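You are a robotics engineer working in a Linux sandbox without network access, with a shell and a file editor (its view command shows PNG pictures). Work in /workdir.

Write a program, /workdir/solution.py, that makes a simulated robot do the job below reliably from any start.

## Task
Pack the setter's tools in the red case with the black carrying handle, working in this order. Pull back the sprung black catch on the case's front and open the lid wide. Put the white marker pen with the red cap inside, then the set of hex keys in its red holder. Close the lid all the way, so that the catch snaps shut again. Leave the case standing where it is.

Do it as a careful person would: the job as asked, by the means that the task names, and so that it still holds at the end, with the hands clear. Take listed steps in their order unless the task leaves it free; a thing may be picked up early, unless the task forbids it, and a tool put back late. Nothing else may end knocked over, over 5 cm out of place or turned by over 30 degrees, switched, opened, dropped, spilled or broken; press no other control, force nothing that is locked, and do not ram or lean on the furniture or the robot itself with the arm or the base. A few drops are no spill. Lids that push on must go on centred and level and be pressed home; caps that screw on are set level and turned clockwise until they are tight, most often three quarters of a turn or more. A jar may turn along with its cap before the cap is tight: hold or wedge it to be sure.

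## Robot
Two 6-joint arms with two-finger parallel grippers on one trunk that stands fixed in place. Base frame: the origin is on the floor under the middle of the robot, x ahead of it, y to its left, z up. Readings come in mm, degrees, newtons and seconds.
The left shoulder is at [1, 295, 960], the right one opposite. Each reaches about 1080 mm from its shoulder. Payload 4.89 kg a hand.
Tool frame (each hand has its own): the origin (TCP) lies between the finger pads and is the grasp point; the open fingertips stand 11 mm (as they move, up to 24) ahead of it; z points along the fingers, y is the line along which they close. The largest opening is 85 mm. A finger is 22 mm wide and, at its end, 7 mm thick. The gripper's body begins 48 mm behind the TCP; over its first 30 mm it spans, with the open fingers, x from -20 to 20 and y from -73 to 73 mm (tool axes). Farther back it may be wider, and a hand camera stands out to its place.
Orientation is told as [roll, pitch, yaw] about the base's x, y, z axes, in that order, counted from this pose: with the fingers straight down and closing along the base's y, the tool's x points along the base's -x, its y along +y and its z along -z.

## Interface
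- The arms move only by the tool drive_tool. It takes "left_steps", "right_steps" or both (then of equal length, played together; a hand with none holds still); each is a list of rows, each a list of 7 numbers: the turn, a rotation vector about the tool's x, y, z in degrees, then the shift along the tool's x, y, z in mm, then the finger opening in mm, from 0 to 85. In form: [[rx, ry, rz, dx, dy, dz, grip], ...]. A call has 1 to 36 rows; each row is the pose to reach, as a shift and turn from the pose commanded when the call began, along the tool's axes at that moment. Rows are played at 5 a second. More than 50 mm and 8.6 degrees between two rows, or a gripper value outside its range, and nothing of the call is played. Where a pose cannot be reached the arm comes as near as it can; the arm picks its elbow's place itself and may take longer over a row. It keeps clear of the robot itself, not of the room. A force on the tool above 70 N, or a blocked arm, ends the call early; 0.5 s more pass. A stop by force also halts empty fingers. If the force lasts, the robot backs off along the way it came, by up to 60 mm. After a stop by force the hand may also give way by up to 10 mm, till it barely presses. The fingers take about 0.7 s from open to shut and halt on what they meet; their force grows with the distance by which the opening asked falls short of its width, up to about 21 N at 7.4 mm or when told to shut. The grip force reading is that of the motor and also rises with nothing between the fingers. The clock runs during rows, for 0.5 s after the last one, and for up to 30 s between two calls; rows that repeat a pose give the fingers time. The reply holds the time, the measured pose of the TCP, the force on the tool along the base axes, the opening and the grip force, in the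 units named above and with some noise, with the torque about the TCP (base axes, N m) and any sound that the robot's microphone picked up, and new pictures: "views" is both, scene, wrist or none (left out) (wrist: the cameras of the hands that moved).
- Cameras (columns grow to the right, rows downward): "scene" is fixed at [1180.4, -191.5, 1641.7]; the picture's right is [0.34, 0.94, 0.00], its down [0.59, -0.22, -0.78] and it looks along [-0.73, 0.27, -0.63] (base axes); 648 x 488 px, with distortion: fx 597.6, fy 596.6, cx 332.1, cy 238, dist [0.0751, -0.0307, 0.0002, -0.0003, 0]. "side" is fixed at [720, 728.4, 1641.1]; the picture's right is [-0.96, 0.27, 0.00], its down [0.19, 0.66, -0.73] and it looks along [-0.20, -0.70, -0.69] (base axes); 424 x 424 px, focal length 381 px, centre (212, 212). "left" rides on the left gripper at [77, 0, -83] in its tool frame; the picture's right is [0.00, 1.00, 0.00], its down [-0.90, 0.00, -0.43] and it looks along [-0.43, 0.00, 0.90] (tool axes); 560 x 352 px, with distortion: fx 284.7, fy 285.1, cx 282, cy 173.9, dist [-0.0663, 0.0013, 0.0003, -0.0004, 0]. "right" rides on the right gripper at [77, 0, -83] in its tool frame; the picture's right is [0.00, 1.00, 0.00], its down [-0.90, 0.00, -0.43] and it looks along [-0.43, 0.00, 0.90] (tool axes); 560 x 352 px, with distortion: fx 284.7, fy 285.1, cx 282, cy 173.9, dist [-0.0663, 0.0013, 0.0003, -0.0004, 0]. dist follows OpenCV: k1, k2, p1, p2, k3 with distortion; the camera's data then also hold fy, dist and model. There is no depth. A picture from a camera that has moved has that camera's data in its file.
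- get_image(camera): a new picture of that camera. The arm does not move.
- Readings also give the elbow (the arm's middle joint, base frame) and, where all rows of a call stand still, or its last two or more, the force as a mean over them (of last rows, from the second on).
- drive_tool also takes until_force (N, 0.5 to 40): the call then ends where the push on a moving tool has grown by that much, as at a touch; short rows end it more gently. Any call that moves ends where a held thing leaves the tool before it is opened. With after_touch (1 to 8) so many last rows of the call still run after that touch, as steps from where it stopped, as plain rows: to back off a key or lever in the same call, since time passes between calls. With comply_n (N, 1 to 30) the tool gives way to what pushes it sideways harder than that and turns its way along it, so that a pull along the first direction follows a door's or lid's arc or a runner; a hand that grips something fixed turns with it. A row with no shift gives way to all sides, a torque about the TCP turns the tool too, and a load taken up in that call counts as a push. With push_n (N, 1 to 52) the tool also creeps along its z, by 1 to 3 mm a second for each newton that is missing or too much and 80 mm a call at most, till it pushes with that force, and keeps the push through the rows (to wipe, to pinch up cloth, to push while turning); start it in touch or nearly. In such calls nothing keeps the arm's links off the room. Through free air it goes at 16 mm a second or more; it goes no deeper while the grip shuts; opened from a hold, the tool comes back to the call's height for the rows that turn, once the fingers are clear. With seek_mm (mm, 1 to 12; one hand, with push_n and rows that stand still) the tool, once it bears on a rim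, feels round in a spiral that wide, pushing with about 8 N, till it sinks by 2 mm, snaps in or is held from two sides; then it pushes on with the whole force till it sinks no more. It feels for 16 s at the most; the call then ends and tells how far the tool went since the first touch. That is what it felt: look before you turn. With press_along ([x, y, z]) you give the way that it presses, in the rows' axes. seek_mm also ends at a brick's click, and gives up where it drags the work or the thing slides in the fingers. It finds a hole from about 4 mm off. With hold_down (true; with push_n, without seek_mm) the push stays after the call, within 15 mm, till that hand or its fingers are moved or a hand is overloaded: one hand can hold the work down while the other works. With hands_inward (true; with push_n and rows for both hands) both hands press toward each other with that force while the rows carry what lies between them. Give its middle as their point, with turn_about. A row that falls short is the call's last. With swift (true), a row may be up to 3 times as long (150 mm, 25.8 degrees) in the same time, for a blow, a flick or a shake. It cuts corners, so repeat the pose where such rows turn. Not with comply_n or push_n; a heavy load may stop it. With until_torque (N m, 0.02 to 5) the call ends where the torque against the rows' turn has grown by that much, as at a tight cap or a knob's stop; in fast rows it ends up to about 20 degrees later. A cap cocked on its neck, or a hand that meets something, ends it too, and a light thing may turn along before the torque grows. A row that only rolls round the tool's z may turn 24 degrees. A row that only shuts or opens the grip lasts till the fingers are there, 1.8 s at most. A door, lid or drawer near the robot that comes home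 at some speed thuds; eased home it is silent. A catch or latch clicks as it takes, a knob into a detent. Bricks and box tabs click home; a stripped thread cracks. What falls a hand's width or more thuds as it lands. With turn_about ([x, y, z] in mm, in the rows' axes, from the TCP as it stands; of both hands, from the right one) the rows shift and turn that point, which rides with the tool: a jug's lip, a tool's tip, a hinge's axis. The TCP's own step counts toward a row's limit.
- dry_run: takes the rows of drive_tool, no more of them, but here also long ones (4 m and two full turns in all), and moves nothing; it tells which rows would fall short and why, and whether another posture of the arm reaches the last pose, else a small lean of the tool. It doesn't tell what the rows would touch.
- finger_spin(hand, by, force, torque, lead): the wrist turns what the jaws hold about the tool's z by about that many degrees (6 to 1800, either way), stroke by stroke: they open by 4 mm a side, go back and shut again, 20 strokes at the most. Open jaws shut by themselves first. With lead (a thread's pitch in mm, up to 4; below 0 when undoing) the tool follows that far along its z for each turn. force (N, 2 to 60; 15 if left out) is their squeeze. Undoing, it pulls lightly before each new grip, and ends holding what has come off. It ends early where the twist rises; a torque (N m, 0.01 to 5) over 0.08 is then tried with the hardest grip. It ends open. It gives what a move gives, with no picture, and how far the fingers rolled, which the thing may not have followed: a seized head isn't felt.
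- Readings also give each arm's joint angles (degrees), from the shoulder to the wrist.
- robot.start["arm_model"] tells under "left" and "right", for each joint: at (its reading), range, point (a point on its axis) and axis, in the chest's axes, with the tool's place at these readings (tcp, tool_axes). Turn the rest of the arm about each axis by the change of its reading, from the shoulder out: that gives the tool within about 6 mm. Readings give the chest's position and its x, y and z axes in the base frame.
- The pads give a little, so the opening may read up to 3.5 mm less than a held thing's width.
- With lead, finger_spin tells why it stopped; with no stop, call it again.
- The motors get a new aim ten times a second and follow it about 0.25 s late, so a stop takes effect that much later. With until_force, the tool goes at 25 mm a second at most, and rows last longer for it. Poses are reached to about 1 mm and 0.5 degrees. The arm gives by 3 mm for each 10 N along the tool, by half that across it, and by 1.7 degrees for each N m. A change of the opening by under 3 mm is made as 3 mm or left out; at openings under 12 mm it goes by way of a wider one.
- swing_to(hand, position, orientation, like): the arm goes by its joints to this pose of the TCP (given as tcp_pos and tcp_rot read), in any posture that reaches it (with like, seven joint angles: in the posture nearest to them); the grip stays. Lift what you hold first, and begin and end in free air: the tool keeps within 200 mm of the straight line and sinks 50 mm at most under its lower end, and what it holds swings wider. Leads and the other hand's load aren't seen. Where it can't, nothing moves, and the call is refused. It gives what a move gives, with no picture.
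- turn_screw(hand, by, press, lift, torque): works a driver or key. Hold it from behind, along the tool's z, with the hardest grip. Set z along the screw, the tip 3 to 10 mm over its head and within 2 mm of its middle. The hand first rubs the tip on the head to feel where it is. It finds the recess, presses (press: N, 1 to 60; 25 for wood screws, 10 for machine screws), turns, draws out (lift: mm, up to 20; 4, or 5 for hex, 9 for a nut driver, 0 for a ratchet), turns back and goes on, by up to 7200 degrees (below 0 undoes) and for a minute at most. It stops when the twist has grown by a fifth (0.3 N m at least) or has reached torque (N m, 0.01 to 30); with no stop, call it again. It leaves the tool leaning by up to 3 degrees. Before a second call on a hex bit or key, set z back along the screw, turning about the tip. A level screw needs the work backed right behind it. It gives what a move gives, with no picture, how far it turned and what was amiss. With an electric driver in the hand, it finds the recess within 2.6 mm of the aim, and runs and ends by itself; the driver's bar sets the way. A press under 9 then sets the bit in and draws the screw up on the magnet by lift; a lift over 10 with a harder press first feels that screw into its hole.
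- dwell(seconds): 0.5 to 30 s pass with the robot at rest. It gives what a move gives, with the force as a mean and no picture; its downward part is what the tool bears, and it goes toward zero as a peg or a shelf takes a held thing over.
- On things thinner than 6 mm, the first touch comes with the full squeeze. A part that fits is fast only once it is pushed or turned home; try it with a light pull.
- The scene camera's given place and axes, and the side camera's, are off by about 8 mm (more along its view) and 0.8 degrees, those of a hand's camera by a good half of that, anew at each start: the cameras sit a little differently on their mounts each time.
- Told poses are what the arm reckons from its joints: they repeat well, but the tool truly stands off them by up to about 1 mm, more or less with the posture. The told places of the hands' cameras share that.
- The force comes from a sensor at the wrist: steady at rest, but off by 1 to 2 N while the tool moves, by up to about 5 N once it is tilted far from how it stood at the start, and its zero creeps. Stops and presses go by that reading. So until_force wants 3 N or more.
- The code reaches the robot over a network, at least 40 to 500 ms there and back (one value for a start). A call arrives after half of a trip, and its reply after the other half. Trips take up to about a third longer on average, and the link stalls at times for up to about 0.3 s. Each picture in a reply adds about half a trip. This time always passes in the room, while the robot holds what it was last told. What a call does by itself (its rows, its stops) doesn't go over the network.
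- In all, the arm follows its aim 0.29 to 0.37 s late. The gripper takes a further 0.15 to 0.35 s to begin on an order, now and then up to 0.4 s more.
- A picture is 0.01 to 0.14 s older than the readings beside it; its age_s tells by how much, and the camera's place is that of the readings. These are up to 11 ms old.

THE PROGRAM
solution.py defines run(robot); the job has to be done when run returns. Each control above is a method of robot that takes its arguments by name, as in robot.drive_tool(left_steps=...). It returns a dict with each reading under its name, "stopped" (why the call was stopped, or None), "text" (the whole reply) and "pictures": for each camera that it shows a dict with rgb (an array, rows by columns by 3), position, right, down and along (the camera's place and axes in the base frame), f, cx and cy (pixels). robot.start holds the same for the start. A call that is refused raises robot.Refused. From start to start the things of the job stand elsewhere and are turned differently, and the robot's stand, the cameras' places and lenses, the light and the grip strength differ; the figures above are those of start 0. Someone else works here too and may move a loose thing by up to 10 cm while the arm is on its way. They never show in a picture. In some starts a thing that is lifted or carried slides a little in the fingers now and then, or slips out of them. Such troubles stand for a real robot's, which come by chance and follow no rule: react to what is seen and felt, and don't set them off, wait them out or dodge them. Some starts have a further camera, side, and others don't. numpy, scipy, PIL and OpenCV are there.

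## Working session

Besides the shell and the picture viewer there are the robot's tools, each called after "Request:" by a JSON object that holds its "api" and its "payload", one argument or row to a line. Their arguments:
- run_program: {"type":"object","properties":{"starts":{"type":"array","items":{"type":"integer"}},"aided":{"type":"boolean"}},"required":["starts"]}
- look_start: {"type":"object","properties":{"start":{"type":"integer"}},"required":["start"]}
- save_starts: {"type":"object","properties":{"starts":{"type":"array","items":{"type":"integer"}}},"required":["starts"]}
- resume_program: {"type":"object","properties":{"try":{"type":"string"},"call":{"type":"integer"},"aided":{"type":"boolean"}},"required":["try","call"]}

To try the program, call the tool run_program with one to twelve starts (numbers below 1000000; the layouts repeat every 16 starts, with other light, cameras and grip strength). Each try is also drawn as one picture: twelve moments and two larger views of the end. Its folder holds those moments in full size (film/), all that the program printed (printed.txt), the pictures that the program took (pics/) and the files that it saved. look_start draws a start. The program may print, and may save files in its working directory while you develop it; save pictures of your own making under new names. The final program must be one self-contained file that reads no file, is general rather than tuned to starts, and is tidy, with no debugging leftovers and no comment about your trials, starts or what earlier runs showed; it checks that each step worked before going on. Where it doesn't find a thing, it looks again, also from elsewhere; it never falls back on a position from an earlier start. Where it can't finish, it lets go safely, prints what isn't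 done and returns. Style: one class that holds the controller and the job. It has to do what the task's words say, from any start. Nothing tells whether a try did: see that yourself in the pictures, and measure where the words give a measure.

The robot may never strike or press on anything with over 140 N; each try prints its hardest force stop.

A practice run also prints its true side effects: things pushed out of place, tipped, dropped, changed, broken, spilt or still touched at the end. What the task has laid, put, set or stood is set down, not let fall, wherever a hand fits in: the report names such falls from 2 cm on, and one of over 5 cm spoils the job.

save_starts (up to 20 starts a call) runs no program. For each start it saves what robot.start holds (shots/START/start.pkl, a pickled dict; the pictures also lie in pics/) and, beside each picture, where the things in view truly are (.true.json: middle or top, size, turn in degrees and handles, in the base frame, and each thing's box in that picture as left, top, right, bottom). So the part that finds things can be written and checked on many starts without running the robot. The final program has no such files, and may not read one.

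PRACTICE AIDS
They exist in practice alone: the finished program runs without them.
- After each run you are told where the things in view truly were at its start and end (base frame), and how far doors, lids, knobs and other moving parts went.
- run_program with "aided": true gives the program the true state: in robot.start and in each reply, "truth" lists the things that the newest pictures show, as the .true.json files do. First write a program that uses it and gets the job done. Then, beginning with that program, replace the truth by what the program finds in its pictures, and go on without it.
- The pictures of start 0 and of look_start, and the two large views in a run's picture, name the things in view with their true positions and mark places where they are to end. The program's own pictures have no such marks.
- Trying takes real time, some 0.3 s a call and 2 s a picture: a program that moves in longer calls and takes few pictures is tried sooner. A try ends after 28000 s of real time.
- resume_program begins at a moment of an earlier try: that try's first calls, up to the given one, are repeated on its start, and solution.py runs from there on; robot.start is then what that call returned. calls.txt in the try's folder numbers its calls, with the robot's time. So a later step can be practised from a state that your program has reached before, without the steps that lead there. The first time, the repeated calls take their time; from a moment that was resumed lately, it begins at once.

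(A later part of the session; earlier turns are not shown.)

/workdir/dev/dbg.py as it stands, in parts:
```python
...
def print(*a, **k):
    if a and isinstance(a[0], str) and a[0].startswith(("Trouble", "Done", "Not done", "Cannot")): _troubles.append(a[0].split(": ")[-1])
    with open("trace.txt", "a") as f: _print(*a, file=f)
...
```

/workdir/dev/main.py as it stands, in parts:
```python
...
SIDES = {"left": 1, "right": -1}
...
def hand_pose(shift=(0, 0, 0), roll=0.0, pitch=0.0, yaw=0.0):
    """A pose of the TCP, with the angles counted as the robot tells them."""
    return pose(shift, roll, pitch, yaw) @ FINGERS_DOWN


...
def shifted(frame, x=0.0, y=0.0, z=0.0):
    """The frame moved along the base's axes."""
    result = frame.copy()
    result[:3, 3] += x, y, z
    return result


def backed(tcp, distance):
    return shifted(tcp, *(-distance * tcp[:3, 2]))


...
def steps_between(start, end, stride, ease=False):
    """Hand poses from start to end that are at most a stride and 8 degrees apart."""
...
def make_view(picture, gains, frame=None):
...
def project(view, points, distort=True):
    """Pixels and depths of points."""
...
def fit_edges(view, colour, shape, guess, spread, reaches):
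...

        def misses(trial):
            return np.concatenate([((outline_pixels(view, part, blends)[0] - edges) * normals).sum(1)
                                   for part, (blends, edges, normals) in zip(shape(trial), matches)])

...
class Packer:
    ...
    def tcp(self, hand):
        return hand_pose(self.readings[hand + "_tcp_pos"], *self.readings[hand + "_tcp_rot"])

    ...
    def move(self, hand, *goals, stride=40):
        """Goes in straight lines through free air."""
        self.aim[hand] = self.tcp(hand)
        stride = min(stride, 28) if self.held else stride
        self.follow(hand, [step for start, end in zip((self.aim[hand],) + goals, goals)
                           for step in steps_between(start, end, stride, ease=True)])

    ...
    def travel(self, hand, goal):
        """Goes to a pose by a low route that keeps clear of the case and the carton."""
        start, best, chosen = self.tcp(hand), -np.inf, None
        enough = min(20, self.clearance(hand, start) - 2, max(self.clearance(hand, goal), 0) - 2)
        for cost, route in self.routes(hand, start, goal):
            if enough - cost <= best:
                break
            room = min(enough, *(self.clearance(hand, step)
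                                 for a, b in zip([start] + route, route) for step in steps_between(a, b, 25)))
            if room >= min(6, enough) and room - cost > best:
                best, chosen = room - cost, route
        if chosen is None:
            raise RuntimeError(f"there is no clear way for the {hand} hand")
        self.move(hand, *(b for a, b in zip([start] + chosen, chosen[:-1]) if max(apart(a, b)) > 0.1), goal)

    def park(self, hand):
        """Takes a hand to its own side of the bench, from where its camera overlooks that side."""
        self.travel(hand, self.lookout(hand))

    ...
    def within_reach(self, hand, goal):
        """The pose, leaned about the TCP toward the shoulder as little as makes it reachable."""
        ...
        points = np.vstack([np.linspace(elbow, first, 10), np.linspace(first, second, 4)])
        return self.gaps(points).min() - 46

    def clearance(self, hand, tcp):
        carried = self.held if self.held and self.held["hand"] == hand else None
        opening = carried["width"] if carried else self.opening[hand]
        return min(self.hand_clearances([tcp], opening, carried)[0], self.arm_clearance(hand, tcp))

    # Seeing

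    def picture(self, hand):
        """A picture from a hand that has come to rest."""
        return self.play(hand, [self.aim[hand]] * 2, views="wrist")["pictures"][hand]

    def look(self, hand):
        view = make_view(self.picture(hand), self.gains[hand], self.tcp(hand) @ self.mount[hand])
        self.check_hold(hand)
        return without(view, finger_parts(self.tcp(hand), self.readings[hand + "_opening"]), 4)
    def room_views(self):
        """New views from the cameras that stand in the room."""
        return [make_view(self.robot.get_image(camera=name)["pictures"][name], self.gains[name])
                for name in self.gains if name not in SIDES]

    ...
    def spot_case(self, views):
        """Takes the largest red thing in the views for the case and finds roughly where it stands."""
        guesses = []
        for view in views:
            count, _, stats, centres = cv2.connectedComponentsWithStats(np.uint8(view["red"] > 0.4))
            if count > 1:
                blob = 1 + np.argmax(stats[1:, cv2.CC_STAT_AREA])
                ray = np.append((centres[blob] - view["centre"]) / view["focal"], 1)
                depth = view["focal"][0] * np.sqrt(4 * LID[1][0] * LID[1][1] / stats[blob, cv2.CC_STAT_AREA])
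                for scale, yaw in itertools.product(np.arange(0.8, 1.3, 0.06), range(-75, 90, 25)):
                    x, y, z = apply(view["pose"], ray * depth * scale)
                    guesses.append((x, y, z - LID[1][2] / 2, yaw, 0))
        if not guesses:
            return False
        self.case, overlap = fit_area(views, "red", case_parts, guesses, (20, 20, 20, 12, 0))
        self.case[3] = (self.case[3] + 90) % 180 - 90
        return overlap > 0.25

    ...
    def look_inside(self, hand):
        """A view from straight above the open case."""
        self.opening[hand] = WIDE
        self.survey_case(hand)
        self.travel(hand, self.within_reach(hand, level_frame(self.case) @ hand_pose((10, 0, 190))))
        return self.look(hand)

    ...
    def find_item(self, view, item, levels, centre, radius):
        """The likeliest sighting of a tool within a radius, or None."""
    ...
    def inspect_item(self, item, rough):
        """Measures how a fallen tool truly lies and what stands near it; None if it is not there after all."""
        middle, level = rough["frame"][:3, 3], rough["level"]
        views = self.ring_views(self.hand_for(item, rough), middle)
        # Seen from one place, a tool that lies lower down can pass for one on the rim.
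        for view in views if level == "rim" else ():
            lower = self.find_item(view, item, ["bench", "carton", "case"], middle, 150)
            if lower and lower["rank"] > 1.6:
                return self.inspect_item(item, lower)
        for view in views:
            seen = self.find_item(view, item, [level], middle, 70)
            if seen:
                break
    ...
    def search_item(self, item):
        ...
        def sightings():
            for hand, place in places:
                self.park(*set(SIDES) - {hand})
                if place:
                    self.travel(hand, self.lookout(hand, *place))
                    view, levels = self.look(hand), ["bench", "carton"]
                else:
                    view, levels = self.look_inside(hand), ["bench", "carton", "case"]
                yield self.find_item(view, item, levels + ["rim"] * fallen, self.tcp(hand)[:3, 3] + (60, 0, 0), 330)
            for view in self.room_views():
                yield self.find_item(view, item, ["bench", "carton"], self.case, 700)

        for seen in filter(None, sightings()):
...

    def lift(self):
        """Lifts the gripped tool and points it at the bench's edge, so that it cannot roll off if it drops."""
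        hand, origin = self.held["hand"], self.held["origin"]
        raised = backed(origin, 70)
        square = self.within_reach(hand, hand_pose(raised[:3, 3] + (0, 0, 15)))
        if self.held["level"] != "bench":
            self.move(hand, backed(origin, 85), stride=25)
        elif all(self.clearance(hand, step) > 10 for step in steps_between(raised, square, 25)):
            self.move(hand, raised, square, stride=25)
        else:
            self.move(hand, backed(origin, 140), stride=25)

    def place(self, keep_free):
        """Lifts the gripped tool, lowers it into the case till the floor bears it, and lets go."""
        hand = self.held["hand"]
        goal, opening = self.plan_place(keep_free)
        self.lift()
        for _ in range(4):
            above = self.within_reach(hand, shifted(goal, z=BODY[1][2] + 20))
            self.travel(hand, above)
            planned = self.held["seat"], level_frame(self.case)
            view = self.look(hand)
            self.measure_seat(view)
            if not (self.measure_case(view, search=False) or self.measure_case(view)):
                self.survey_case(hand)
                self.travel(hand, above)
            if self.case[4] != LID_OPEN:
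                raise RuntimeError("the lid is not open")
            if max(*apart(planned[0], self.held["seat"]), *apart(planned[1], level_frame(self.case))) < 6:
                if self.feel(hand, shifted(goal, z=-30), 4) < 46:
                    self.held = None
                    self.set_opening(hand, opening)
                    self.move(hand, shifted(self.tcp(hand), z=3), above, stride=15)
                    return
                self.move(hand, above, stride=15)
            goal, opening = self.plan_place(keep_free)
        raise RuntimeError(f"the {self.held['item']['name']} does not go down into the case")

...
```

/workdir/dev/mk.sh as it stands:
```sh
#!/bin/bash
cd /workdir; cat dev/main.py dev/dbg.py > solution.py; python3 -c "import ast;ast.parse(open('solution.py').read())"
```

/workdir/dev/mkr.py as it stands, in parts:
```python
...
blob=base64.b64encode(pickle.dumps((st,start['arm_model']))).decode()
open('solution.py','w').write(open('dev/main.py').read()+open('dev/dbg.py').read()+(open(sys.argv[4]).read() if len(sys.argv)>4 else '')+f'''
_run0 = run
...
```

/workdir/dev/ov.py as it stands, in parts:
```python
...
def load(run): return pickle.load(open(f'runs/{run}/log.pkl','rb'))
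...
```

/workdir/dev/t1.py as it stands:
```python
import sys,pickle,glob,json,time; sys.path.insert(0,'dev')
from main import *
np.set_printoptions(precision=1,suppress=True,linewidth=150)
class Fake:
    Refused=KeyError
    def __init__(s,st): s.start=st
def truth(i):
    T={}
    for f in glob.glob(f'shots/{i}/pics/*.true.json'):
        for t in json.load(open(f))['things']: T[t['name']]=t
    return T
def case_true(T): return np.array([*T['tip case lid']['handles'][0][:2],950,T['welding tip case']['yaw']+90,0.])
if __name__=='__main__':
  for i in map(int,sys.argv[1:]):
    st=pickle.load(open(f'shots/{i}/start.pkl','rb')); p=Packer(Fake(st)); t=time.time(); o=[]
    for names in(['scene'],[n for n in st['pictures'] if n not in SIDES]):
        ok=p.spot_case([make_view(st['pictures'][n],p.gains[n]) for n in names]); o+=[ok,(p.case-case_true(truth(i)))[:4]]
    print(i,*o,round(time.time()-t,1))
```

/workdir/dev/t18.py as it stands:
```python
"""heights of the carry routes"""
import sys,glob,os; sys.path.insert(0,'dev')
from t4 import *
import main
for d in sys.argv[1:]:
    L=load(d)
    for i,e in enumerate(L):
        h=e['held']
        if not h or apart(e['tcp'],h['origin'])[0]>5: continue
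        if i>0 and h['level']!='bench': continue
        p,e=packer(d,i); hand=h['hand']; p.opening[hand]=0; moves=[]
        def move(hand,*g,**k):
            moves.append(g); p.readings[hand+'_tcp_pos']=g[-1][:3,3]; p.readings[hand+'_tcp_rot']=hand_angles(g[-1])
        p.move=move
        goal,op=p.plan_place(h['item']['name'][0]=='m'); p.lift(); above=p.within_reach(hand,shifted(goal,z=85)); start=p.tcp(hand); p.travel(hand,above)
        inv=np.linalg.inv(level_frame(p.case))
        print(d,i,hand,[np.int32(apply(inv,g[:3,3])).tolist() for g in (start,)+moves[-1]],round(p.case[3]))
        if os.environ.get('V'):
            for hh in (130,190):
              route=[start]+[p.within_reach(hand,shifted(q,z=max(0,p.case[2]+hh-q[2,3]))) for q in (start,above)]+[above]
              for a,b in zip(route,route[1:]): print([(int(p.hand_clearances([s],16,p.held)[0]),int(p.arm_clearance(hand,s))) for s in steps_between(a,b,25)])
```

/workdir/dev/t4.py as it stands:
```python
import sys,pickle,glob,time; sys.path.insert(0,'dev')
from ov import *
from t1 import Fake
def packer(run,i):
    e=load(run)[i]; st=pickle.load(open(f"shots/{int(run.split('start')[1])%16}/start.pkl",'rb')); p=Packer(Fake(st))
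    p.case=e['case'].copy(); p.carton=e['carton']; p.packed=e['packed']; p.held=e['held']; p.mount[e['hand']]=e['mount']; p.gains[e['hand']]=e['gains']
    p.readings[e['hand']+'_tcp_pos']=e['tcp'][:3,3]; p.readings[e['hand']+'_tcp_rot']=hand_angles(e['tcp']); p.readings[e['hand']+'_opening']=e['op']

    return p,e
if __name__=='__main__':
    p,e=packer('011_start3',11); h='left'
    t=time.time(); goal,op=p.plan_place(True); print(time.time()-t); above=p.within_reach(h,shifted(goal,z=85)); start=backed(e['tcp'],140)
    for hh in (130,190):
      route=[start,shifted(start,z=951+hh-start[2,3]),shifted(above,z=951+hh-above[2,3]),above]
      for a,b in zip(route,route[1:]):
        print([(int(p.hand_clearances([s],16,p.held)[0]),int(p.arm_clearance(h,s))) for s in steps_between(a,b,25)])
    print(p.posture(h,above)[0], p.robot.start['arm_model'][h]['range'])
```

Request:
{"api": "run_program", "payload": {
  "starts": [1002],
  "aided": true
}}

```text
start 1002: the program ran to its end; ended at 222 s after 100 calls; force stops 0; side effects: none; picture: runs/034_start1002/film.png
truly, at the start (base frame, mm): tip case lid middle [612.0, 26.0, 1026.0], turned to -0.0 degrees (shut 0.0, open 100.0); marker pen middle [598.0, 374.0, 829.0], turned -56.0 degrees; welding tip case middle [614.0, 26.0, 983.0], turned -106.0 degrees; hex key set middle [554.0, -430.0, 834.0], turned 114.0 degrees; tip case catch middle [537.0, 47.0, 1003.0], turned to -0.0 degrees (shut 0.0, open 40.0)
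truly, at the end (base frame, mm): tip case lid middle [608.0, 28.0, 1026.0], turned to -0.0 degrees (shut 0.0, open 100.0); marker pen middle [618.0, 57.0, 963.0], turned 34.0 degrees; welding tip case middle [610.0, 27.0, 983.0], turned -106.0 degrees; hex key set middle [602.0, -19.0, 968.0], turned -156.0 degrees; tip case catch middle [533.0, 49.0, 1003.0], turned to -0.0 degrees (shut 0.0, open 40.0); round table power switch middle [781.0, 302.0, 872.0], turned to 0.0 degrees (shut 0.0, open 90.0); round table index button middle [781.0, 241.0, 865.0], slid to -0.0 (shut 0.0, open 4.0)
truly, parts that move: tip case lid turns from 0 (shut) to 100 (open) degrees: -0 at the start, -0 to 100 on the way, -0 at the end; tip case catch turns from 0 (shut) to 40 (open) degrees: -0 at the start, -0 to 37.4 on the way, -0 at the end; round table power switch turns from 0 (shut) to 90 (open) degrees: 0 at the start, 0 to 0 on the way, 0 at the end; round table index button slides from 0 (shut) to 4 (open) mm: -0 at the start, -0 to -0 on the way, -0 at the end; gauge plunger slides from 0 (shut) to 70 (open) mm: 0 at the start, 0 to 0 on the way, 0 at the end; small round table turns from 0 (shut) to 360 (open) degrees: -0 at the start, -0 to -0 on the way, -0 at the end; upper bench drawer slides from 0 (shut) to 360 (open) mm: 0 at the start, 0 to 0 on the way, 0 at the end; first press button slides from 0 (shut) to 4 (open) mm: -0 at the start, -0 to -0 on the way, -0 at the end
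both tools are in the case and its catch is shut.
```

```bash
cd /workdir; ls runs/033_start1002/pics/*.png | wc -l; python3 - <<'E'
import glob,json,cv2,numpy as np
F=sorted(glob.glob('runs/033_start1002/pics/*left.png'))
print([f.split('/')[-1][:3] for f in F[:48]])
sel=F[8:48]
ims=[]
for f in sel:
    im=cv2.resize(cv2.imread(f),(168,106),interpolation=cv2.INTER_AREA); cv2.putText(im,f.split('/')[-1][:3],(2,12),0,.4,(0,255,255)); ims.append(im)
cv2.imwrite('view/m.png',np.vstack([np.hstack(ims[k:k+8]) for k in range(0,40,8)]))
E
```

```text
439
['000', '002', '005', '007', '016', '022', '024', '028', '031', '039', '048', '052', '056', '058', '061', '066', '074', '077', '081', '085', '087', '090', '092', '095', '100', '100', '100', '100', '101', '101', '102', '102', '102', '103', '103', '103', '103', '103', '104', '104', '104', '105', '105', '105', '106', '106', '106', '106']
```

View /workdir/view/m.png

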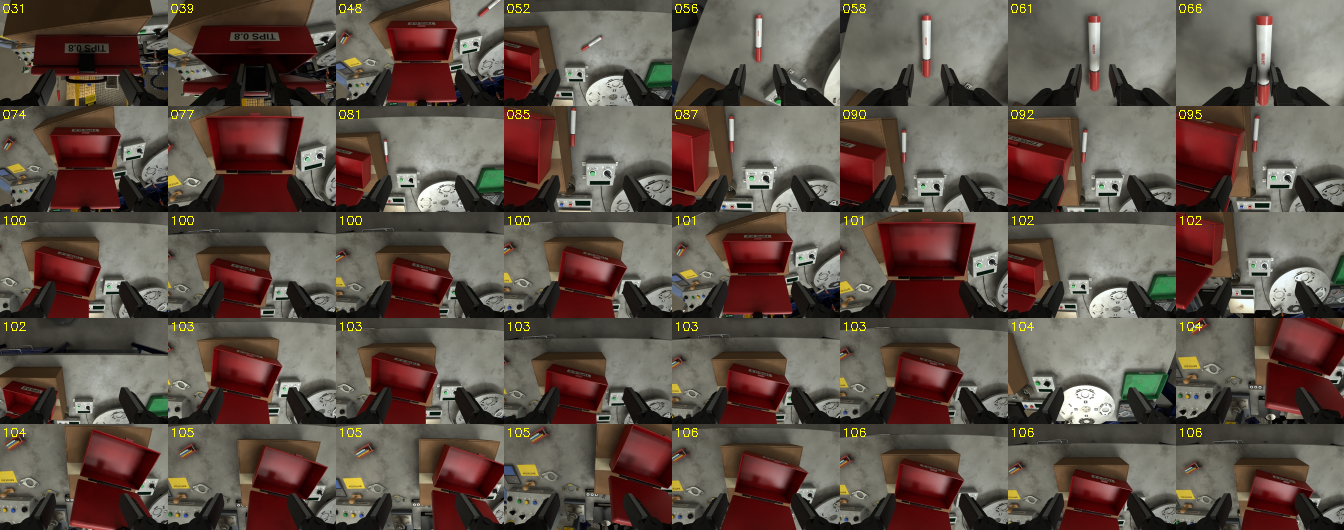

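```bash
cd /workdir; python3 - <<'E'
import glob,json,cv2,numpy as np
F=sorted(glob.glob('runs/033_start1002/pics/*left.png'),key=lambda f:int(f.split('/')[-1].split('_')[0]))
ims=[]
for f in F[24:64]:
    n=f.split('/')[-1].split('_')[0]; j=json.load(open(f[:-4]+'.json'))
    im=cv2.resize(cv2.imread(f),(168,106),interpolation=cv2.INTER_AREA); cv2.putText(im,n+' '+','.join(str(round(x)) for x in j['position']),(2,12),0,.38,(0,255,255)); ims.append(im)
cv2.imwrite('view/m.png',np.vstack([np.hstack(ims[k:k+8]) for k in range(0,40,8)]))
E
```

```text
(no output)
```

View /workdir/view/m.png

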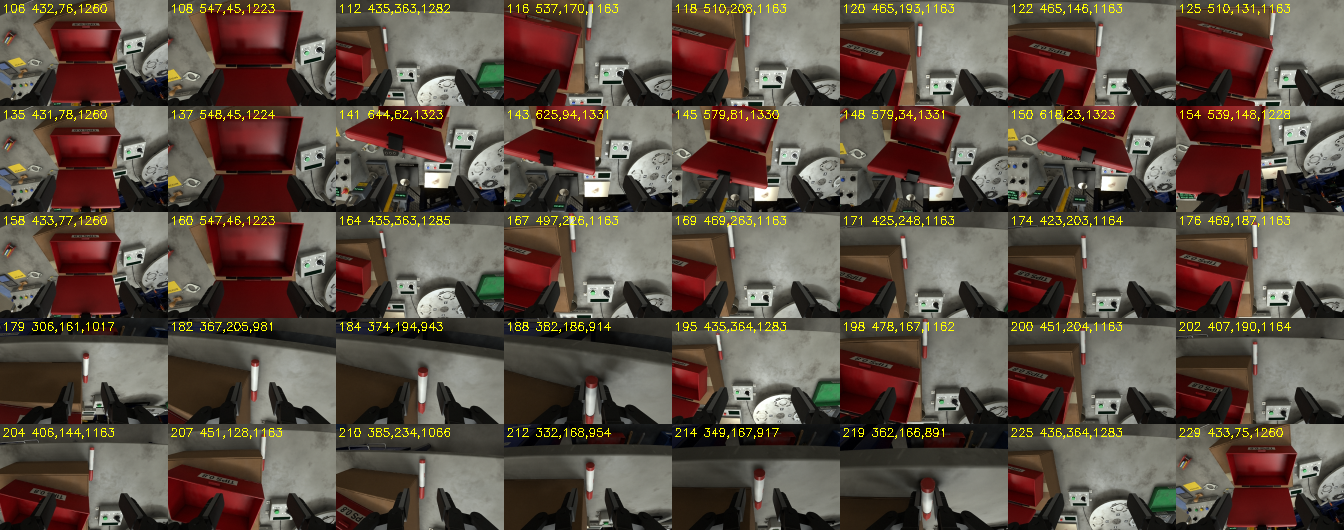

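```bash
cd /workdir; cat > dev/t19.py <<'E'
import sys,glob; sys.path.insert(0,'dev')
from t4 import *
# top view of the bench's plane from the scene camera, in the carton's neighbourhood
ims=[]
for s,(cx,cy) in {10:(650,0),0:(650,0),8:(700,-50),12:(750,100),15:(600,0),1:(700,0)}.items():
    st=pickle.load(open(f'shots/{s}/start.pkl','rb')); pic=st['pictures']['scene']; v=make_view(pic,np.ones(3))
    xs=np.arange(-400,100,2.5); ys=np.arange(-600,600,2.5)
    P=np.stack(np.broadcast_arrays(cx+xs[:,None],cy+ys[None,:],820.),-1); px=project(v,P)[0].astype(np.float32)
    im=cv2.remap(np.ascontiguousarray(pic['rgb'][...,::-1]),px[...,0],px[...,1],cv2.INTER_LINEAR)
    for x in (-300,-200,-150): 
        r=int((x+400)/2.5); cv2.line(im,(0,r),(30,r),(0,255,255)); cv2.putText(im,str(x),(32,r+4),0,.35,(0,255,255))
    ims.append(im)
cv2.imwrite('view/m.png',np.vstack([np.hstack(ims[k:k+2]) for k in (0,2,4)]))
E
python3 dev/t19.py
```

```text
(no output)
```

View /workdir/view/m.png

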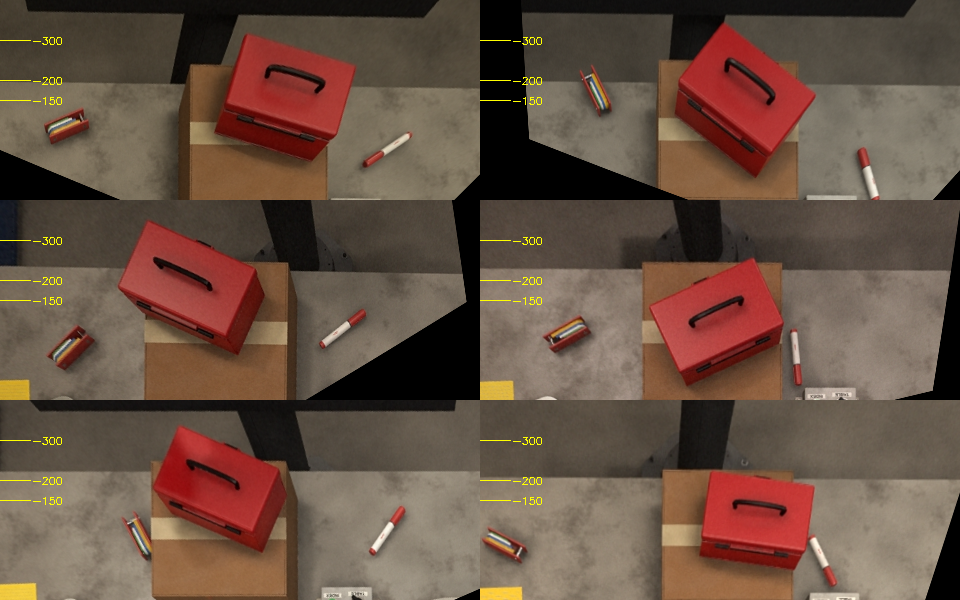

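```bash
cd /workdir; python3 - <<'E'
s=open('dev/main.py').read()
def rep(a,b,n=1):
    global s
    assert s.count(a)==n,(a,s.count(a)); s=s.replace(a,b)
def between(a,b): return s[s.index(a):s.index(b)]
rep(between("        # Seen from one place, a tool that lies lower","        for view in views:\n            seen = self.find_item(view, item, [level]"),"")
rep('''                yield self.find_item(view, item, levels + ["rim"] * fallen, self.tcp(hand)[:3, 3] + (60, 0, 0), 330)
            for view in self.room_views():
                yield self.find_item(view, item, ["bench", "carton"], self.case, 700)
''','''                yield self.find_item(view, item, levels, self.tcp(hand)[:3, 3] + (60, 0, 0), 330)
            for view in self.room_views():
                yield self.find_item(view, item, ["bench", "carton"], self.case, 700)
            if fallen:
                self.park(other)
                yield self.find_item(self.look_inside(own), item, ["rim"], self.case, 170)
''')
rep(between('    def lift(self):','    def place(self'),'''    def lift(self):
        """Lifts the gripped tool away from the bench's edge and points it at that edge, so that it cannot roll off."""
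        hand, origin = self.held["hand"], self.held["origin"]
        if self.held["level"] != "bench":
            self.move(hand, backed(origin, 85), stride=25)
            return
        low, raised = backed(origin, 22), backed(origin, 70)
        inward = max(self.carton[0] - 60 - origin[0, 3], 0)
        enough = min(self.clearance(hand, origin) - 1, 10)
        for x, y in (inward, 0), (inward, SIDES[hand] * 50), (inward, SIDES[hand] * 110), (0, 0):
            aside, within = shifted(low, y=y), shifted(raised, x, y)
            route = [*([low, aside] if y else [low] if x > 20 else []), within,
                     self.within_reach(hand, hand_pose(within[:3, 3] + (0, 0, 15)))]
            if self.route_clearance(hand, origin, route) > enough:
                self.move(hand, *route, stride=25)
                return
        self.move(hand, backed(origin, 140), stride=25)

''')
rep('''            room = min(enough, *(self.clearance(hand, step)
                                 for a, b in zip([start] + route, route) for step in steps_between(a, b, 25)))
''','''            room = min(enough, self.route_clearance(hand, start, route))
''')
rep('''    # Seeing
''','''    def route_clearance(self, hand, start, route):
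        return min(self.clearance(hand, step)
                   for a, b in zip([start] + route, route) for step in steps_between(a, b, 25))

    # Seeing
''')
open('dev/main.py','w').write(s)
t=open('dev/t18.py').read()
t=t.replace("p.lift(); above=","p.clutter=next((KDTree(q['clutter']) for q in L[i:max(i-8,0):-1] if q.get('clutter') is not None),None); p.lift(); print('   lift',round(e['tcp'][0,3]-p.carton[0]),round(e['tcp'][1,3]-p.carton[1]),[np.int32(g[:3,3]-e['tcp'][:3,3]).tolist() for g in moves[-1]]); above=")
open('dev/t18.py','w').write(t)
E
awk 'length>120{print FILENAME": "FNR": "length}' dev/main.py; python3 dev/t18.py 031_start224 031_start226 030_start219 032_start235 022_start206 | grep -E "lift" | head -30
```

```text
   lift 11 316 [[0, 0, 70], [0, 0, 85]]
   lift 9 301 [[-29, 1, 64], [-29, 1, 79]]
   lift -26 212 [[-2, 28, 63], [-2, 28, 78]]
   lift -27 212 [[-2, 28, 64], [-2, 28, 79]]
   lift -29 240 [[-30, 0, 63], [-30, 0, 78]]
   lift 14 275 [[0, 0, 69], [0, 0, 84]]
   lift 7 275 [[-8, -2, 19], [-8, 47, 19], [-28, 44, 63], [-28, 44, 78]]
   lift -46 271 [[0, 0, 69], [0, 0, 84]]
   lift -185 -300 [[0, 0, 22], [124, 0, 70], [124, 0, 85]]
   lift 25 383 [[0, 0, 69], [0, 0, 84]]
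   lift -24 207 [[-21, 26, 61], [-21, 26, 76]]
   lift -110 237 [[0, 0, 21], [0, 50, 21], [49, 50, 69], [49, 50, 84]]
   lift -87 532 [[0, 0, 22], [27, 0, 70], [27, 0, 85]]
   lift -191 -343 [[0, 0, 22], [131, 0, 70], [131, 0, 85]]
   lift 10 257 [[0, 0, 70], [0, 0, 85]]
   lift 23 -360 [[0, 0, 70], [0, 0, 85]]
   lift -5 -299 [[0, 0, 70], [0, 0, 85]]
   lift -5 -299 [[0, 0, 70], [0, 0, 85]]
   lift -190 -166 [[-9, 0, 20], [-9, -49, 20], [100, -49, 63], [100, -49, 78]]
   lift 8 260 [[0, 0, 70], [0, 0, 85]]
   lift -45 185 [[-50, 59, 116]]
   lift -53 194 [[14, 54, 128]]
   lift -57 186 [[-21, 59, 125]]
   lift -65 217 [[3, 18, 67], [3, 18, 82]]
   lift -59 222 [[5, 19, 67], [5, 19, 82]]
   lift -33 377 [[0, 0, 69], [0, 0, 84]]
   lift 37 193 [[27, 28, 58], [27, 28, 73]]
   lift 21 -358 [[0, 0, 70], [0, 0, 85]]
   lift -82 410 [[0, 0, 23], [22, 0, 71], [22, 0, 86]]
   lift -132 241 [[0, 0, 22], [71, 0, 70], [71, 0, 85]]
```

```bash
cd /workdir; python3 - <<'E'
s=open('dev/main.py').read()
a=s.index("        low, raised = backed(origin, 22)"); b=s.index("        self.move(hand, backed(origin, 140), stride=25)\n\n    def place")
s=s[:a]+'''        low, raised, inward = backed(origin, 22), backed(origin, 70), self.carton[0] - 60 - origin[0, 3]
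        routes = [[low, shifted(low, y=y), shifted(raised, inward, y)] if y else [low, shifted(raised, inward)]
                  for y in SIDES[hand] * np.array([0, 50, 110]) if inward > 20]
        for route in routes + [[raised]]:
            square = self.within_reach(hand, hand_pose(route[-1][:3, 3] + (0, 0, 15)))
            if (self.route_clearance(hand, origin, route) > min(self.clearance(hand, origin) - 2, 10)
                    and self.route_clearance(hand, route[-1], [square]) > 10):
                self.move(hand, *route, square, stride=25)
                return
'''+s[b:]
open('dev/main.py','w').write(s)
E
python3 dev/t18.py 031_start224 030_start219 032_start235 | grep -E "lift" | head -30; bash dev/mk.sh
```

```text
   lift 11 316 [[0, 0, 70], [0, 0, 85]]
   lift 9 301 [[-59, 1, 127]]
   lift -26 212 [[-2, 28, 63], [-2, 28, 78]]
   lift -27 212 [[-2, 28, 64], [-2, 28, 79]]
   lift -29 240 [[-59, 0, 127]]
   lift 14 275 [[0, 0, 69], [0, 0, 84]]
   lift 7 275 [[-57, -10, 126]]
   lift -46 271 [[0, 0, 69], [0, 0, 84]]
   lift -185 -300 [[0, 0, 22], [124, 0, 70], [124, 0, 85]]
   lift 10 257 [[0, 0, 70], [0, 0, 85]]
   lift 23 -360 [[0, 0, 70], [0, 0, 85]]
   lift -5 -299 [[0, 0, 70], [0, 0, 85]]
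   lift -5 -299 [[0, 0, 70], [0, 0, 85]]
   lift -190 -166 [[-9, 0, 20], [-9, -49, 20], [100, -49, 63], [100, -49, 78]]
   lift 8 260 [[0, 0, 70], [0, 0, 85]]
   lift -45 185 [[-50, 59, 116]]
   lift -53 194 [[14, 54, 128]]
   lift -57 186 [[-21, 59, 125]]
   lift -65 217 [[-2, 18, 67], [-2, 18, 82]]
   lift -59 222 [[5, 19, 67], [5, 19, 82]]
   lift -33 377 [[0, 0, 69], [0, 0, 84]]
   lift 37 193 [[54, 57, 115]]
   lift 21 -358 [[0, 0, 70], [0, 0, 85]]
```

Request:
{"api": "run_program", "payload": {
  "starts": [240,242,243,244,246,247],
  "aided": true
}}

```text
start 240: the program ran to its end; ended at 507 s after 209 calls; force stops 0; side effects: none; picture: runs/035_start240/film.png
truly, at the start (base frame, mm): tip case lid middle [632.0, 13.0, 1026.0], turned to -0.0 degrees (shut 0.0, open 100.0); marker pen middle [669.0, 386.0, 829.0], turned -164.0 degrees; welding tip case middle [633.0, 12.0, 983.0], turned -128.0 degrees; hex key set middle [469.0, -300.0, 834.0], turned -154.0 degrees; tip case catch middle [570.0, 61.0, 1003.0], turned to -0.0 degrees (shut 0.0, open 40.0); taped carton middle [650.0, 0.0, 885.0], turned -90.0 degrees
truly, at the end (base frame, mm): tip case lid middle [629.0, 16.0, 1026.0], turned to -0.0 degrees (shut 0.0, open 100.0); marker pen middle [645.0, 42.0, 963.0], turned -167.0 degrees; welding tip case middle [630.0, 15.0, 983.0], turned -127.0 degrees; hex key set middle [605.0, -22.0, 972.0], turned -166.0 degrees; tip case catch middle [566.0, 63.0, 1003.0], turned to -0.0 degrees (shut 0.0, open 40.0); round table power switch middle [781.0, 302.0, 872.0], turned to 0.0 degrees (shut 0.0, open 90.0); round table index button middle [781.0, 241.0, 865.0], slid to -0.0 (shut 0.0, open 4.0)
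truly, parts that move: tip case lid turns from 0 (shut) to 100 (open) degrees: -0 at the start, -0 to 100 on the way, -0 at the end; tip case catch turns from 0 (shut) to 40 (open) degrees: -0 at the start, -0 to 38.2 on the way, -0 at the end; round table power switch turns from 0 (shut) to 90 (open) degrees: 0 at the start, 0 to 0 on the way, 0 at the end; round table index button slides from 0 (shut) to 4 (open) mm: -0 at the start, -0 to -0 on the way, -0 at the end; gauge plunger slides from 0 (shut) to 70 (open) mm: 0 at the start, 0 to 0 on the way, 0 at the end; small round table turns from 0 (shut) to 360 (open) degrees: -0 at the start, -0 to -0 on the way, -0 at the end; upper bench drawer slides from 0 (shut) to 360 (open) mm: 0 at the start, 0 to 0 on the way, 0 at the end; lower bench drawer slides from 0 (shut) to 360 (open) mm: 0 at the start, 0 to 0 on the way, 0 at the end
the marker pen has been moved. the hex key set slipped out of the fingers. the hex key set slipped out of the fingers. the hex key set slipped out of the fingers. both tools are in the case and its catch is shut.

start 242: the program ran to its end; ended at 219 s after 100 calls; force stops 0; side effects: none; picture: runs/035_start242/film.png
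truly, at the start (base frame, mm): tip case lid middle [673.0, 59.0, 1026.0], turned to -0.0 degrees (shut 0.0, open 100.0); marker pen middle [677.0, 383.0, 829.0], turned -68.0 degrees; welding tip case middle [675.0, 59.0, 983.0], turned -104.0 degrees; hex key set middle [463.0, -341.0, 834.0], turned 65.0 degrees; tip case catch middle [597.0, 78.0, 1003.0], turned to -0.0 degrees (shut 0.0, open 40.0); taped carton middle [650.0, 0.0, 885.0], turned -90.0 degrees
truly, at the end (base frame, mm): tip case lid middle [670.0, 59.0, 1026.0], turned to -0.0 degrees (shut 0.0, open 100.0); marker pen middle [678.0, 84.0, 963.0], turned 37.0 degrees; welding tip case middle [672.0, 59.0, 983.0], turned -103.0 degrees; hex key set middle [668.0, 11.0, 968.0], turned 36.0 degrees; tip case catch middle [594.0, 77.0, 1003.0], turned to -0.0 degrees (shut 0.0, open 40.0); round table power switch middle [781.0, 302.0, 872.0], turned to 0.0 degrees (shut 0.0, open 90.0); round table index button middle [781.0, 241.0, 865.0], slid to -0.0 (shut 0.0, open 4.0); steel flange middle [837.0, 525.0, 891.0], turned -90.0 degrees; bare studded flange middle [785.0, -415.0, 837.0], turned -98.0 degrees
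truly, parts that move: tip case lid turns from 0 (shut) to 100 (open) degrees: -0 at the start, -0 to 100 on the way, -0 at the end; tip case catch turns from 0 (shut) to 40 (open) degrees: -0 at the start, -0 to 37.4 on the way, -0 at the end; round table power switch turns from 0 (shut) to 90 (open) degrees: 0 at the start, 0 to 0 on the way, 0 at the end; round table index button slides from 0 (shut) to 4 (open) mm: -0 at the start, -0 to -0 on the way, -0 at the end; gauge plunger slides from 0 (shut) to 70 (open) mm: 0 at the start, 0 to 0 on the way, 0 at the end; small round table turns from 0 (shut) to 360 (open) degrees: -0 at the start, -0 to -0 on the way, -0 at the end; upper bench drawer slides from 0 (shut) to 360 (open) mm: 0 at the start, 0 to 0 on the way, 0 at the end; lower bench drawer slides from 0 (shut) to 360 (open) mm: 0 at the start, 0 to 0 on the way, 0 at the end
both tools are in the case and its catch is shut.

start 243: the program ran to its end; ended at 262 s after 100 calls; force stops 0; side effects: none; picture: runs/035_start243/film.png
truly, at the start (base frame, mm): tip case lid middle [644.0, -96.0, 1026.0], turned to -0.0 degrees (shut 0.0, open 100.0); marker pen middle [652.0, 298.0, 829.0], turned 86.0 degrees; welding tip case middle [646.0, -96.0, 983.0], turned -112.0 degrees; hex key set middle [475.0, -264.0, 834.0], turned -6.0 degrees; tip case catch middle [572.0, -67.0, 1003.0], turned to -0.0 degrees (shut 0.0, open 40.0)
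truly, at the end (base frame, mm): tip case lid middle [642.0, -94.0, 1026.0], turned to -0.0 degrees (shut 0.0, open 100.0); marker pen middle [654.0, -66.0, 963.0], turned 28.0 degrees; welding tip case middle [643.0, -95.0, 983.0], turned -112.0 degrees; hex key set middle [634.0, -136.0, 968.0], turned 28.0 degrees; tip case catch middle [569.0, -65.0, 1003.0], turned to -0.0 degrees (shut 0.0, open 40.0); round table power switch middle [781.0, 252.0, 872.0], turned to 0.0 degrees (shut 0.0, open 90.0); round table index button middle [781.0, 191.0, 865.0], slid to -0.0 (shut 0.0, open 4.0)
truly, parts that move: tip case lid turns from 0 (shut) to 100 (open) degrees: -0 at the start, -0 to 100 on the way, -0 at the end; tip case catch turns from 0 (shut) to 40 (open) degrees: -0 at the start, -0 to 38.3 on the way, -0 at the end; round table power switch turns from 0 (shut) to 90 (open) degrees: 0 at the start, 0 to 0 on the way, 0 at the end; round table index button slides from 0 (shut) to 4 (open) mm: -0 at the start, -0 to -0 on the way, -0 at the end; gauge plunger slides from 0 (shut) to 70 (open) mm: 0 at the start, 0 to 0 on the way, 0 at the end; upper bench drawer slides from 0 (shut) to 360 (open) mm: 0 at the start, 0 to 0 on the way, 0 at the end; lower bench drawer slides from 0 (shut) to 360 (open) mm: 0 at the start, 0 to 0 on the way, 0 at the end; arbor press ram slides from 0 (shut) to 42 (open) mm: 0 at the start, 0 to 0 on the way, 0 at the end
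both tools are in the case and its catch is shut.

start 244: the program ran to its end; ended at 295 s after 128 calls; force stops 0; side effects: none; picture: runs/035_start244/film.png
truly, at the start (base frame, mm): tip case lid middle [616.0, -31.0, 1026.0], turned to -0.0 degrees (shut 0.0, open 100.0); marker pen middle [600.0, 373.0, 829.0], turned -100.0 degrees; welding tip case middle [618.0, -31.0, 983.0], turned -75.0 degrees; hex key set middle [619.0, -414.0, 834.0], turned 12.0 degrees; tip case catch middle [541.0, -52.0, 1003.0], turned to -0.0 degrees (shut 0.0, open 40.0); taped carton middle [650.0, 0.0, 885.0], turned -90.0 degrees
truly, at the end (base frame, mm): tip case lid middle [614.0, -33.0, 1026.0], turned to -0.0 degrees (shut 0.0, open 100.0); marker pen middle [605.0, 0.0, 963.0], turned 145.0 degrees; welding tip case middle [616.0, -33.0, 983.0], turned -75.0 degrees; hex key set middle [618.0, -77.0, 968.0], turned -25.0 degrees; tip case catch middle [539.0, -54.0, 1003.0], turned to -0.0 degrees (shut 0.0, open 40.0); round table power switch middle [781.0, 302.0, 872.0], turned to 0.0 degrees (shut 0.0, open 90.0); round table index button middle [781.0, 241.0, 865.0], slid to -0.0 (shut 0.0, open 4.0)
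truly, parts that move: tip case lid turns from 0 (shut) to 100 (open) degrees: -0 at the start, -0 to 100 on the way, -0 at the end; tip case catch turns from 0 (shut) to 40 (open) degrees: -0 at the start, -0 to 37.4 on the way, -0 at the end; round table power switch turns from 0 (shut) to 90 (open) degrees: 0 at the start, 0 to 0 on the way, 0 at the end; round table index button slides from 0 (shut) to 4 (open) mm: -0 at the start, -0 to -0 on the way, -0 at the end; gauge plunger slides from 0 (shut) to 70 (open) mm: 0 at the start, 0 to 0 on the way, 0 at the end; small round table turns from 0 (shut) to 360 (open) degrees: -0 at the start, -0 to -0 on the way, -0 at the end; first press button slides from 0 (shut) to 4 (open) mm: -0 at the start, -0 to -0 on the way, -0 at the end; reset button slides from 0 (shut) to 4 (open) mm: -0 at the start, -0 to -0 on the way, -0 at the end
the hex key set slipped out of the fingers. both tools are in the case and its catch is shut.

start 246: the program ran to its end; ended at 467 s after 214 calls; force stops 0; side effects: none; picture: runs/035_start246/film.png
truly, at the start (base frame, mm): tip case lid middle [662.0, 17.0, 1026.0], turned to -0.0 degrees (shut 0.0, open 100.0); marker pen middle [666.0, 334.0, 829.0], turned -23.0 degrees; welding tip case middle [664.0, 17.0, 983.0], turned -79.0 degrees; hex key set middle [515.0, -305.0, 834.0], turned -164.0 degrees; tip case catch middle [585.0, 2.0, 1003.0], turned to -0.0 degrees (shut 0.0, open 40.0); taped carton middle [650.0, 0.0, 885.0], turned -90.0 degrees
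truly, at the end (base frame, mm): tip case lid middle [659.0, 17.0, 1026.0], turned to -0.0 degrees (shut 0.0, open 100.0); marker pen middle [652.0, 47.0, 963.0], turned -39.0 degrees; welding tip case middle [660.0, 17.0, 983.0], turned -79.0 degrees; hex key set middle [660.0, -29.0, 968.0], turned 150.0 degrees; tip case catch middle [582.0, 3.0, 1003.0], turned to -0.0 degrees (shut 0.0, open 40.0); round table power switch middle [781.0, 302.0, 872.0], turned to 0.0 degrees (shut 0.0, open 90.0); round table index button middle [781.0, 241.0, 865.0], slid to -0.0 (shut 0.0, open 4.0); bare studded flange middle [785.0, -415.0, 837.0], turned -98.0 degrees; steel flange middle [837.0, 525.0, 891.0], turned -90.0 degrees
truly, parts that move: tip case lid turns from 0 (shut) to 100 (open) degrees: -0 at the start, -0 to 100 on the way, -0 at the end; tip case catch turns from 0 (shut) to 40 (open) degrees: -0 at the start, -0 to 38.4 on the way, -0 at the end; round table power switch turns from 0 (shut) to 90 (open) degrees: 0 at the start, 0 to 0 on the way, 0 at the end; round table index button slides from 0 (shut) to 4 (open) mm: -0 at the start, -0 to -0 on the way, -0 at the end; gauge plunger slides from 0 (shut) to 70 (open) mm: 0 at the start, 0 to 0 on the way, 0 at the end; small round table turns from 0 (shut) to 360 (open) degrees: -0 at the start, -0 to -0 on the way, -0 at the end; scale power button slides from 0 (shut) to 4 (open) mm: -0 at the start, -0 to -0 on the way, -0 at the end; first press button slides from 0 (shut) to 4 (open) mm: -0 at the start, -0 to -0 on the way, -0 at the end
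the hex key set slipped out of the fingers. the hex key set slipped out of the fingers. the hex key set slipped out of the fingers. the hex key set slipped out of the fingers. both tools are in the case and its catch is shut.

start 247: the program ran to its end; ended at 224 s after 102 calls; force stops 0; side effects: none; picture: runs/035_start247/film.png
truly, at the start (base frame, mm): tip case lid middle [535.0, 67.0, 1026.0], turned to -0.0 degrees (shut 0.0, open 100.0); marker pen middle [544.0, 235.0, 829.0], turned 30.0 degrees; welding tip case middle [537.0, 67.0, 983.0], turned -95.0 degrees; hex key set middle [524.0, -325.0, 834.0], turned 12.0 degrees; tip case catch middle [457.0, 74.0, 1003.0], turned to -0.0 degrees (shut 0.0, open 40.0)
truly, at the end (base frame, mm): tip case lid middle [533.0, 69.0, 1026.0], turned to -0.0 degrees (shut 0.0, open 100.0); marker pen middle [534.0, 76.0, 963.0], turned 46.0 degrees; welding tip case middle [534.0, 69.0, 983.0], turned -95.0 degrees; hex key set middle [542.0, 18.0, 968.0], turned 45.0 degrees; tip case catch middle [455.0, 76.0, 1003.0], turned to -0.0 degrees (shut 0.0, open 40.0); round table power switch middle [731.0, 302.0, 872.0], turned to 0.0 degrees (shut 0.0, open 90.0)
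truly, parts that move: tip case lid turns from 0 (shut) to 100 (open) degrees: -0 at the start, -0 to 100 on the way, -0 at the end; tip case catch turns from 0 (shut) to 40 (open) degrees: -0 at the start, -0 to 35.5 on the way, -0 at the end; round table power switch turns from 0 (shut) to 90 (open) degrees: 0 at the start, 0 to 0 on the way, 0 at the end; round table index button slides from 0 (shut) to 4 (open) mm: -0 at the start, -0 to -0 on the way, -0 at the end; gauge plunger slides from 0 (shut) to 70 (open) mm: 0 at the start, 0 to 0 on the way, 0 at the end; scale power button slides from 0 (shut) to 4 (open) mm: -0 at the start, -0 to -0 on the way, -0 at the end; scale tare button slides from 0 (shut) to 4 (open) mm: -0 at the start, -0 to -0 on the way, -0 at the end; upper bench drawer slides from 0 (shut) to 360 (open) mm: 0 at the start, 0 to 0 on the way, 0 at the end
both tools are in the case and its catch is shut.
```

```bash
cd /workdir; cp dev/main.py dev/main_v9.py; python3 - <<'E'
import ast,re,collections
src=open('dev/main.py').read(); t=ast.parse(src)
names=collections.Counter(re.findall(r'[A-Za-z_][A-Za-z_0-9]*',src))
for n in ast.walk(t):
    if isinstance(n,(ast.FunctionDef,)):
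        if names[n.name]<2: print('unused def',n.name)
        st={x.id for x in ast.walk(n) if isinstance(x,ast.Name) and isinstance(x.ctx,ast.Store)}|{a.arg for a in n.args.args}
        ld={x.id for x in ast.walk(n) if isinstance(x,ast.Name) and isinstance(x.ctx,ast.Load)}
        if st-ld-{'_','self'}: print(n.name,'unused',st-ld-{'_','self'})
for n in t.body:
    if isinstance(n,ast.Assign):
        for x in ast.walk(n.targets[0]):
            if isinstance(x,ast.Name) and names[x.id]<2: print('unused const',x.id)
print(len(src.splitlines()), max(map(len,src.splitlines())))
print([l.strip() for l in src.splitlines() if re.search(r'open\(|truth|pickle|trial|debug|start \d',l) and 'def ' not in l and 'self.open' not in l])
E
sed -n '/    def search_item/,/    def measure_seat/p;/    def let_go/,$p' dev/main.py
```

```text
unused def __init__
1423 120
['trial = score(values + move) if move.any() else best', 'if trial > best:', 'best, values = trial, values + move', 'for part, (blends, edges, normals) in zip(shape(trial), matches)])']
    def search_item(self, item):
        """Looks for a tool from more and more places."""
        own, self.clutter = item["side"], None
        other, = set(SIDES) - {own}
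        places = [(own, (-100, 350)), (own, None), (own, (40, 270)), (own, (-230, 270)), (own, (-40, 560)),
                  (other, (-100, 350)), (other, (-230, 270)), (other, (40, 270))]
        fallen = item["name"] in self.dropped
        if fallen and np.linalg.norm(self.dropped[item["name"]][:2] - self.case[:2]) < 150:
            places.insert(0, places.pop(1))

        def sightings():
            for hand, place in places:
                self.park(*set(SIDES) - {hand})
                if place:
                    self.travel(hand, self.lookout(hand, *place))
                    view, levels = self.look(hand), ["bench", "carton"]
                else:
                    view, levels = self.look_inside(hand), ["bench", "carton", "case"]
                yield self.find_item(view, item, levels, self.tcp(hand)[:3, 3] + (60, 0, 0), 330)
            for view in self.room_views():
                yield self.find_item(view, item, ["bench", "carton"], self.case, 700)
            if fallen:
                self.park(other)
                yield self.find_item(self.look_inside(own), item, ["rim"], self.case, 170)

        for seen in filter(None, sightings()):
            seen = self.inspect_item(item, seen) if fallen or self.misses else seen
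            if seen:
                return seen
        self.dropped[item["name"]] = self.case[:3]
        raise RuntimeError(f"the {item['name']} is nowhere to be seen")

    def measure_seat(self, view, lifted=True):
    def let_go(self):
        """Sets down what is carried, opens the fingers and draws both hands back."""
        if self.held:
            hand, origin = self.held["hand"], self.held["origin"]
            try:
                self.travel(hand, backed(origin, 140))
                self.move(hand, backed(origin, 50))
            except self.faults as trouble:
                print(f"Cannot take it back: {trouble}.")
            if self.held:
                self.held = None
                tcp = self.tcp(hand)
                self.feel(hand, shifted(tcp, z=origin[2, 3] - tcp[2, 3] - 10), 4)
        for hand in SIDES:
            if self.opening[hand] < WIDE:
                self.set_opening(hand, min(max(self.readings[hand + "_opening"] + 10, self.opening[hand]), WIDE))
            try:
                if self.case is not None and self.tcp(hand)[2, 3] < self.case[2] + 130:
                    self.move(hand, self.within_reach(hand, backed(self.tcp(hand), 110)), stride=20)
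            except self.faults as trouble:
                print(f"Cannot draw back: {trouble}.")
            self.opening[hand] = WIDE

    def attempt(self, name, step, tries):
        """Repeats a step till it works, the tries are used up or the same thing keeps going wrong."""
        self.misses, self.blocked, troubles = 0, [], []
        for _ in range(tries):
            try:
                step()
                return True
            except self.faults as trouble:
                print(f"Trouble {name}: {trouble}.")
                troubles.append(str(trouble))
                self.let_go()
            if troubles[-5:].count(troubles[-1]) == 5 and "slipped" not in troubles[-1]:
                break
        return False

    def run(self):
        steps = [("finding the case", self.find_case, 4),
                 ("opening the lid", self.open_lid, 6),
                 ("packing the marker pen", lambda: self.pack(MARKER, keep_free=True), 16),
                 ("packing the hex key set", lambda: self.pack(HEX_KEYS, keep_free=False), 16),
                 ("closing the lid", self.close_lid, 6),
                 ("clearing the hands", lambda: [self.park(hand) for hand in SIDES], 3)]
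        for index, (name, step, tries) in enumerate(steps):
            if not self.attempt(name, step, tries):
                print("Not done: " + ", ".join(name for name, *_ in steps[index:]) + ".")
                return
        print("Done: both tools are in the case and its catch is shut.")


def run(robot):
    Packer(robot).run()
```

```bash
cd /workdir; sed -i 's/trial = score(values + move)/moved = score(values + move)/; s/if trial > best:/if moved > best:/; s/best, values = trial, values + move/best, values = moved, values + move/; s/def misses(trial):/def misses(state):/; s/zip(shape(trial), matches)/zip(shape(state), matches)/' dev/main.py; grep -c trial dev/main.py; cp dev/main.py solution.py; cp dev/main.py dev/main_v9.py; python3 -c "import solution"
```

```text
0
```

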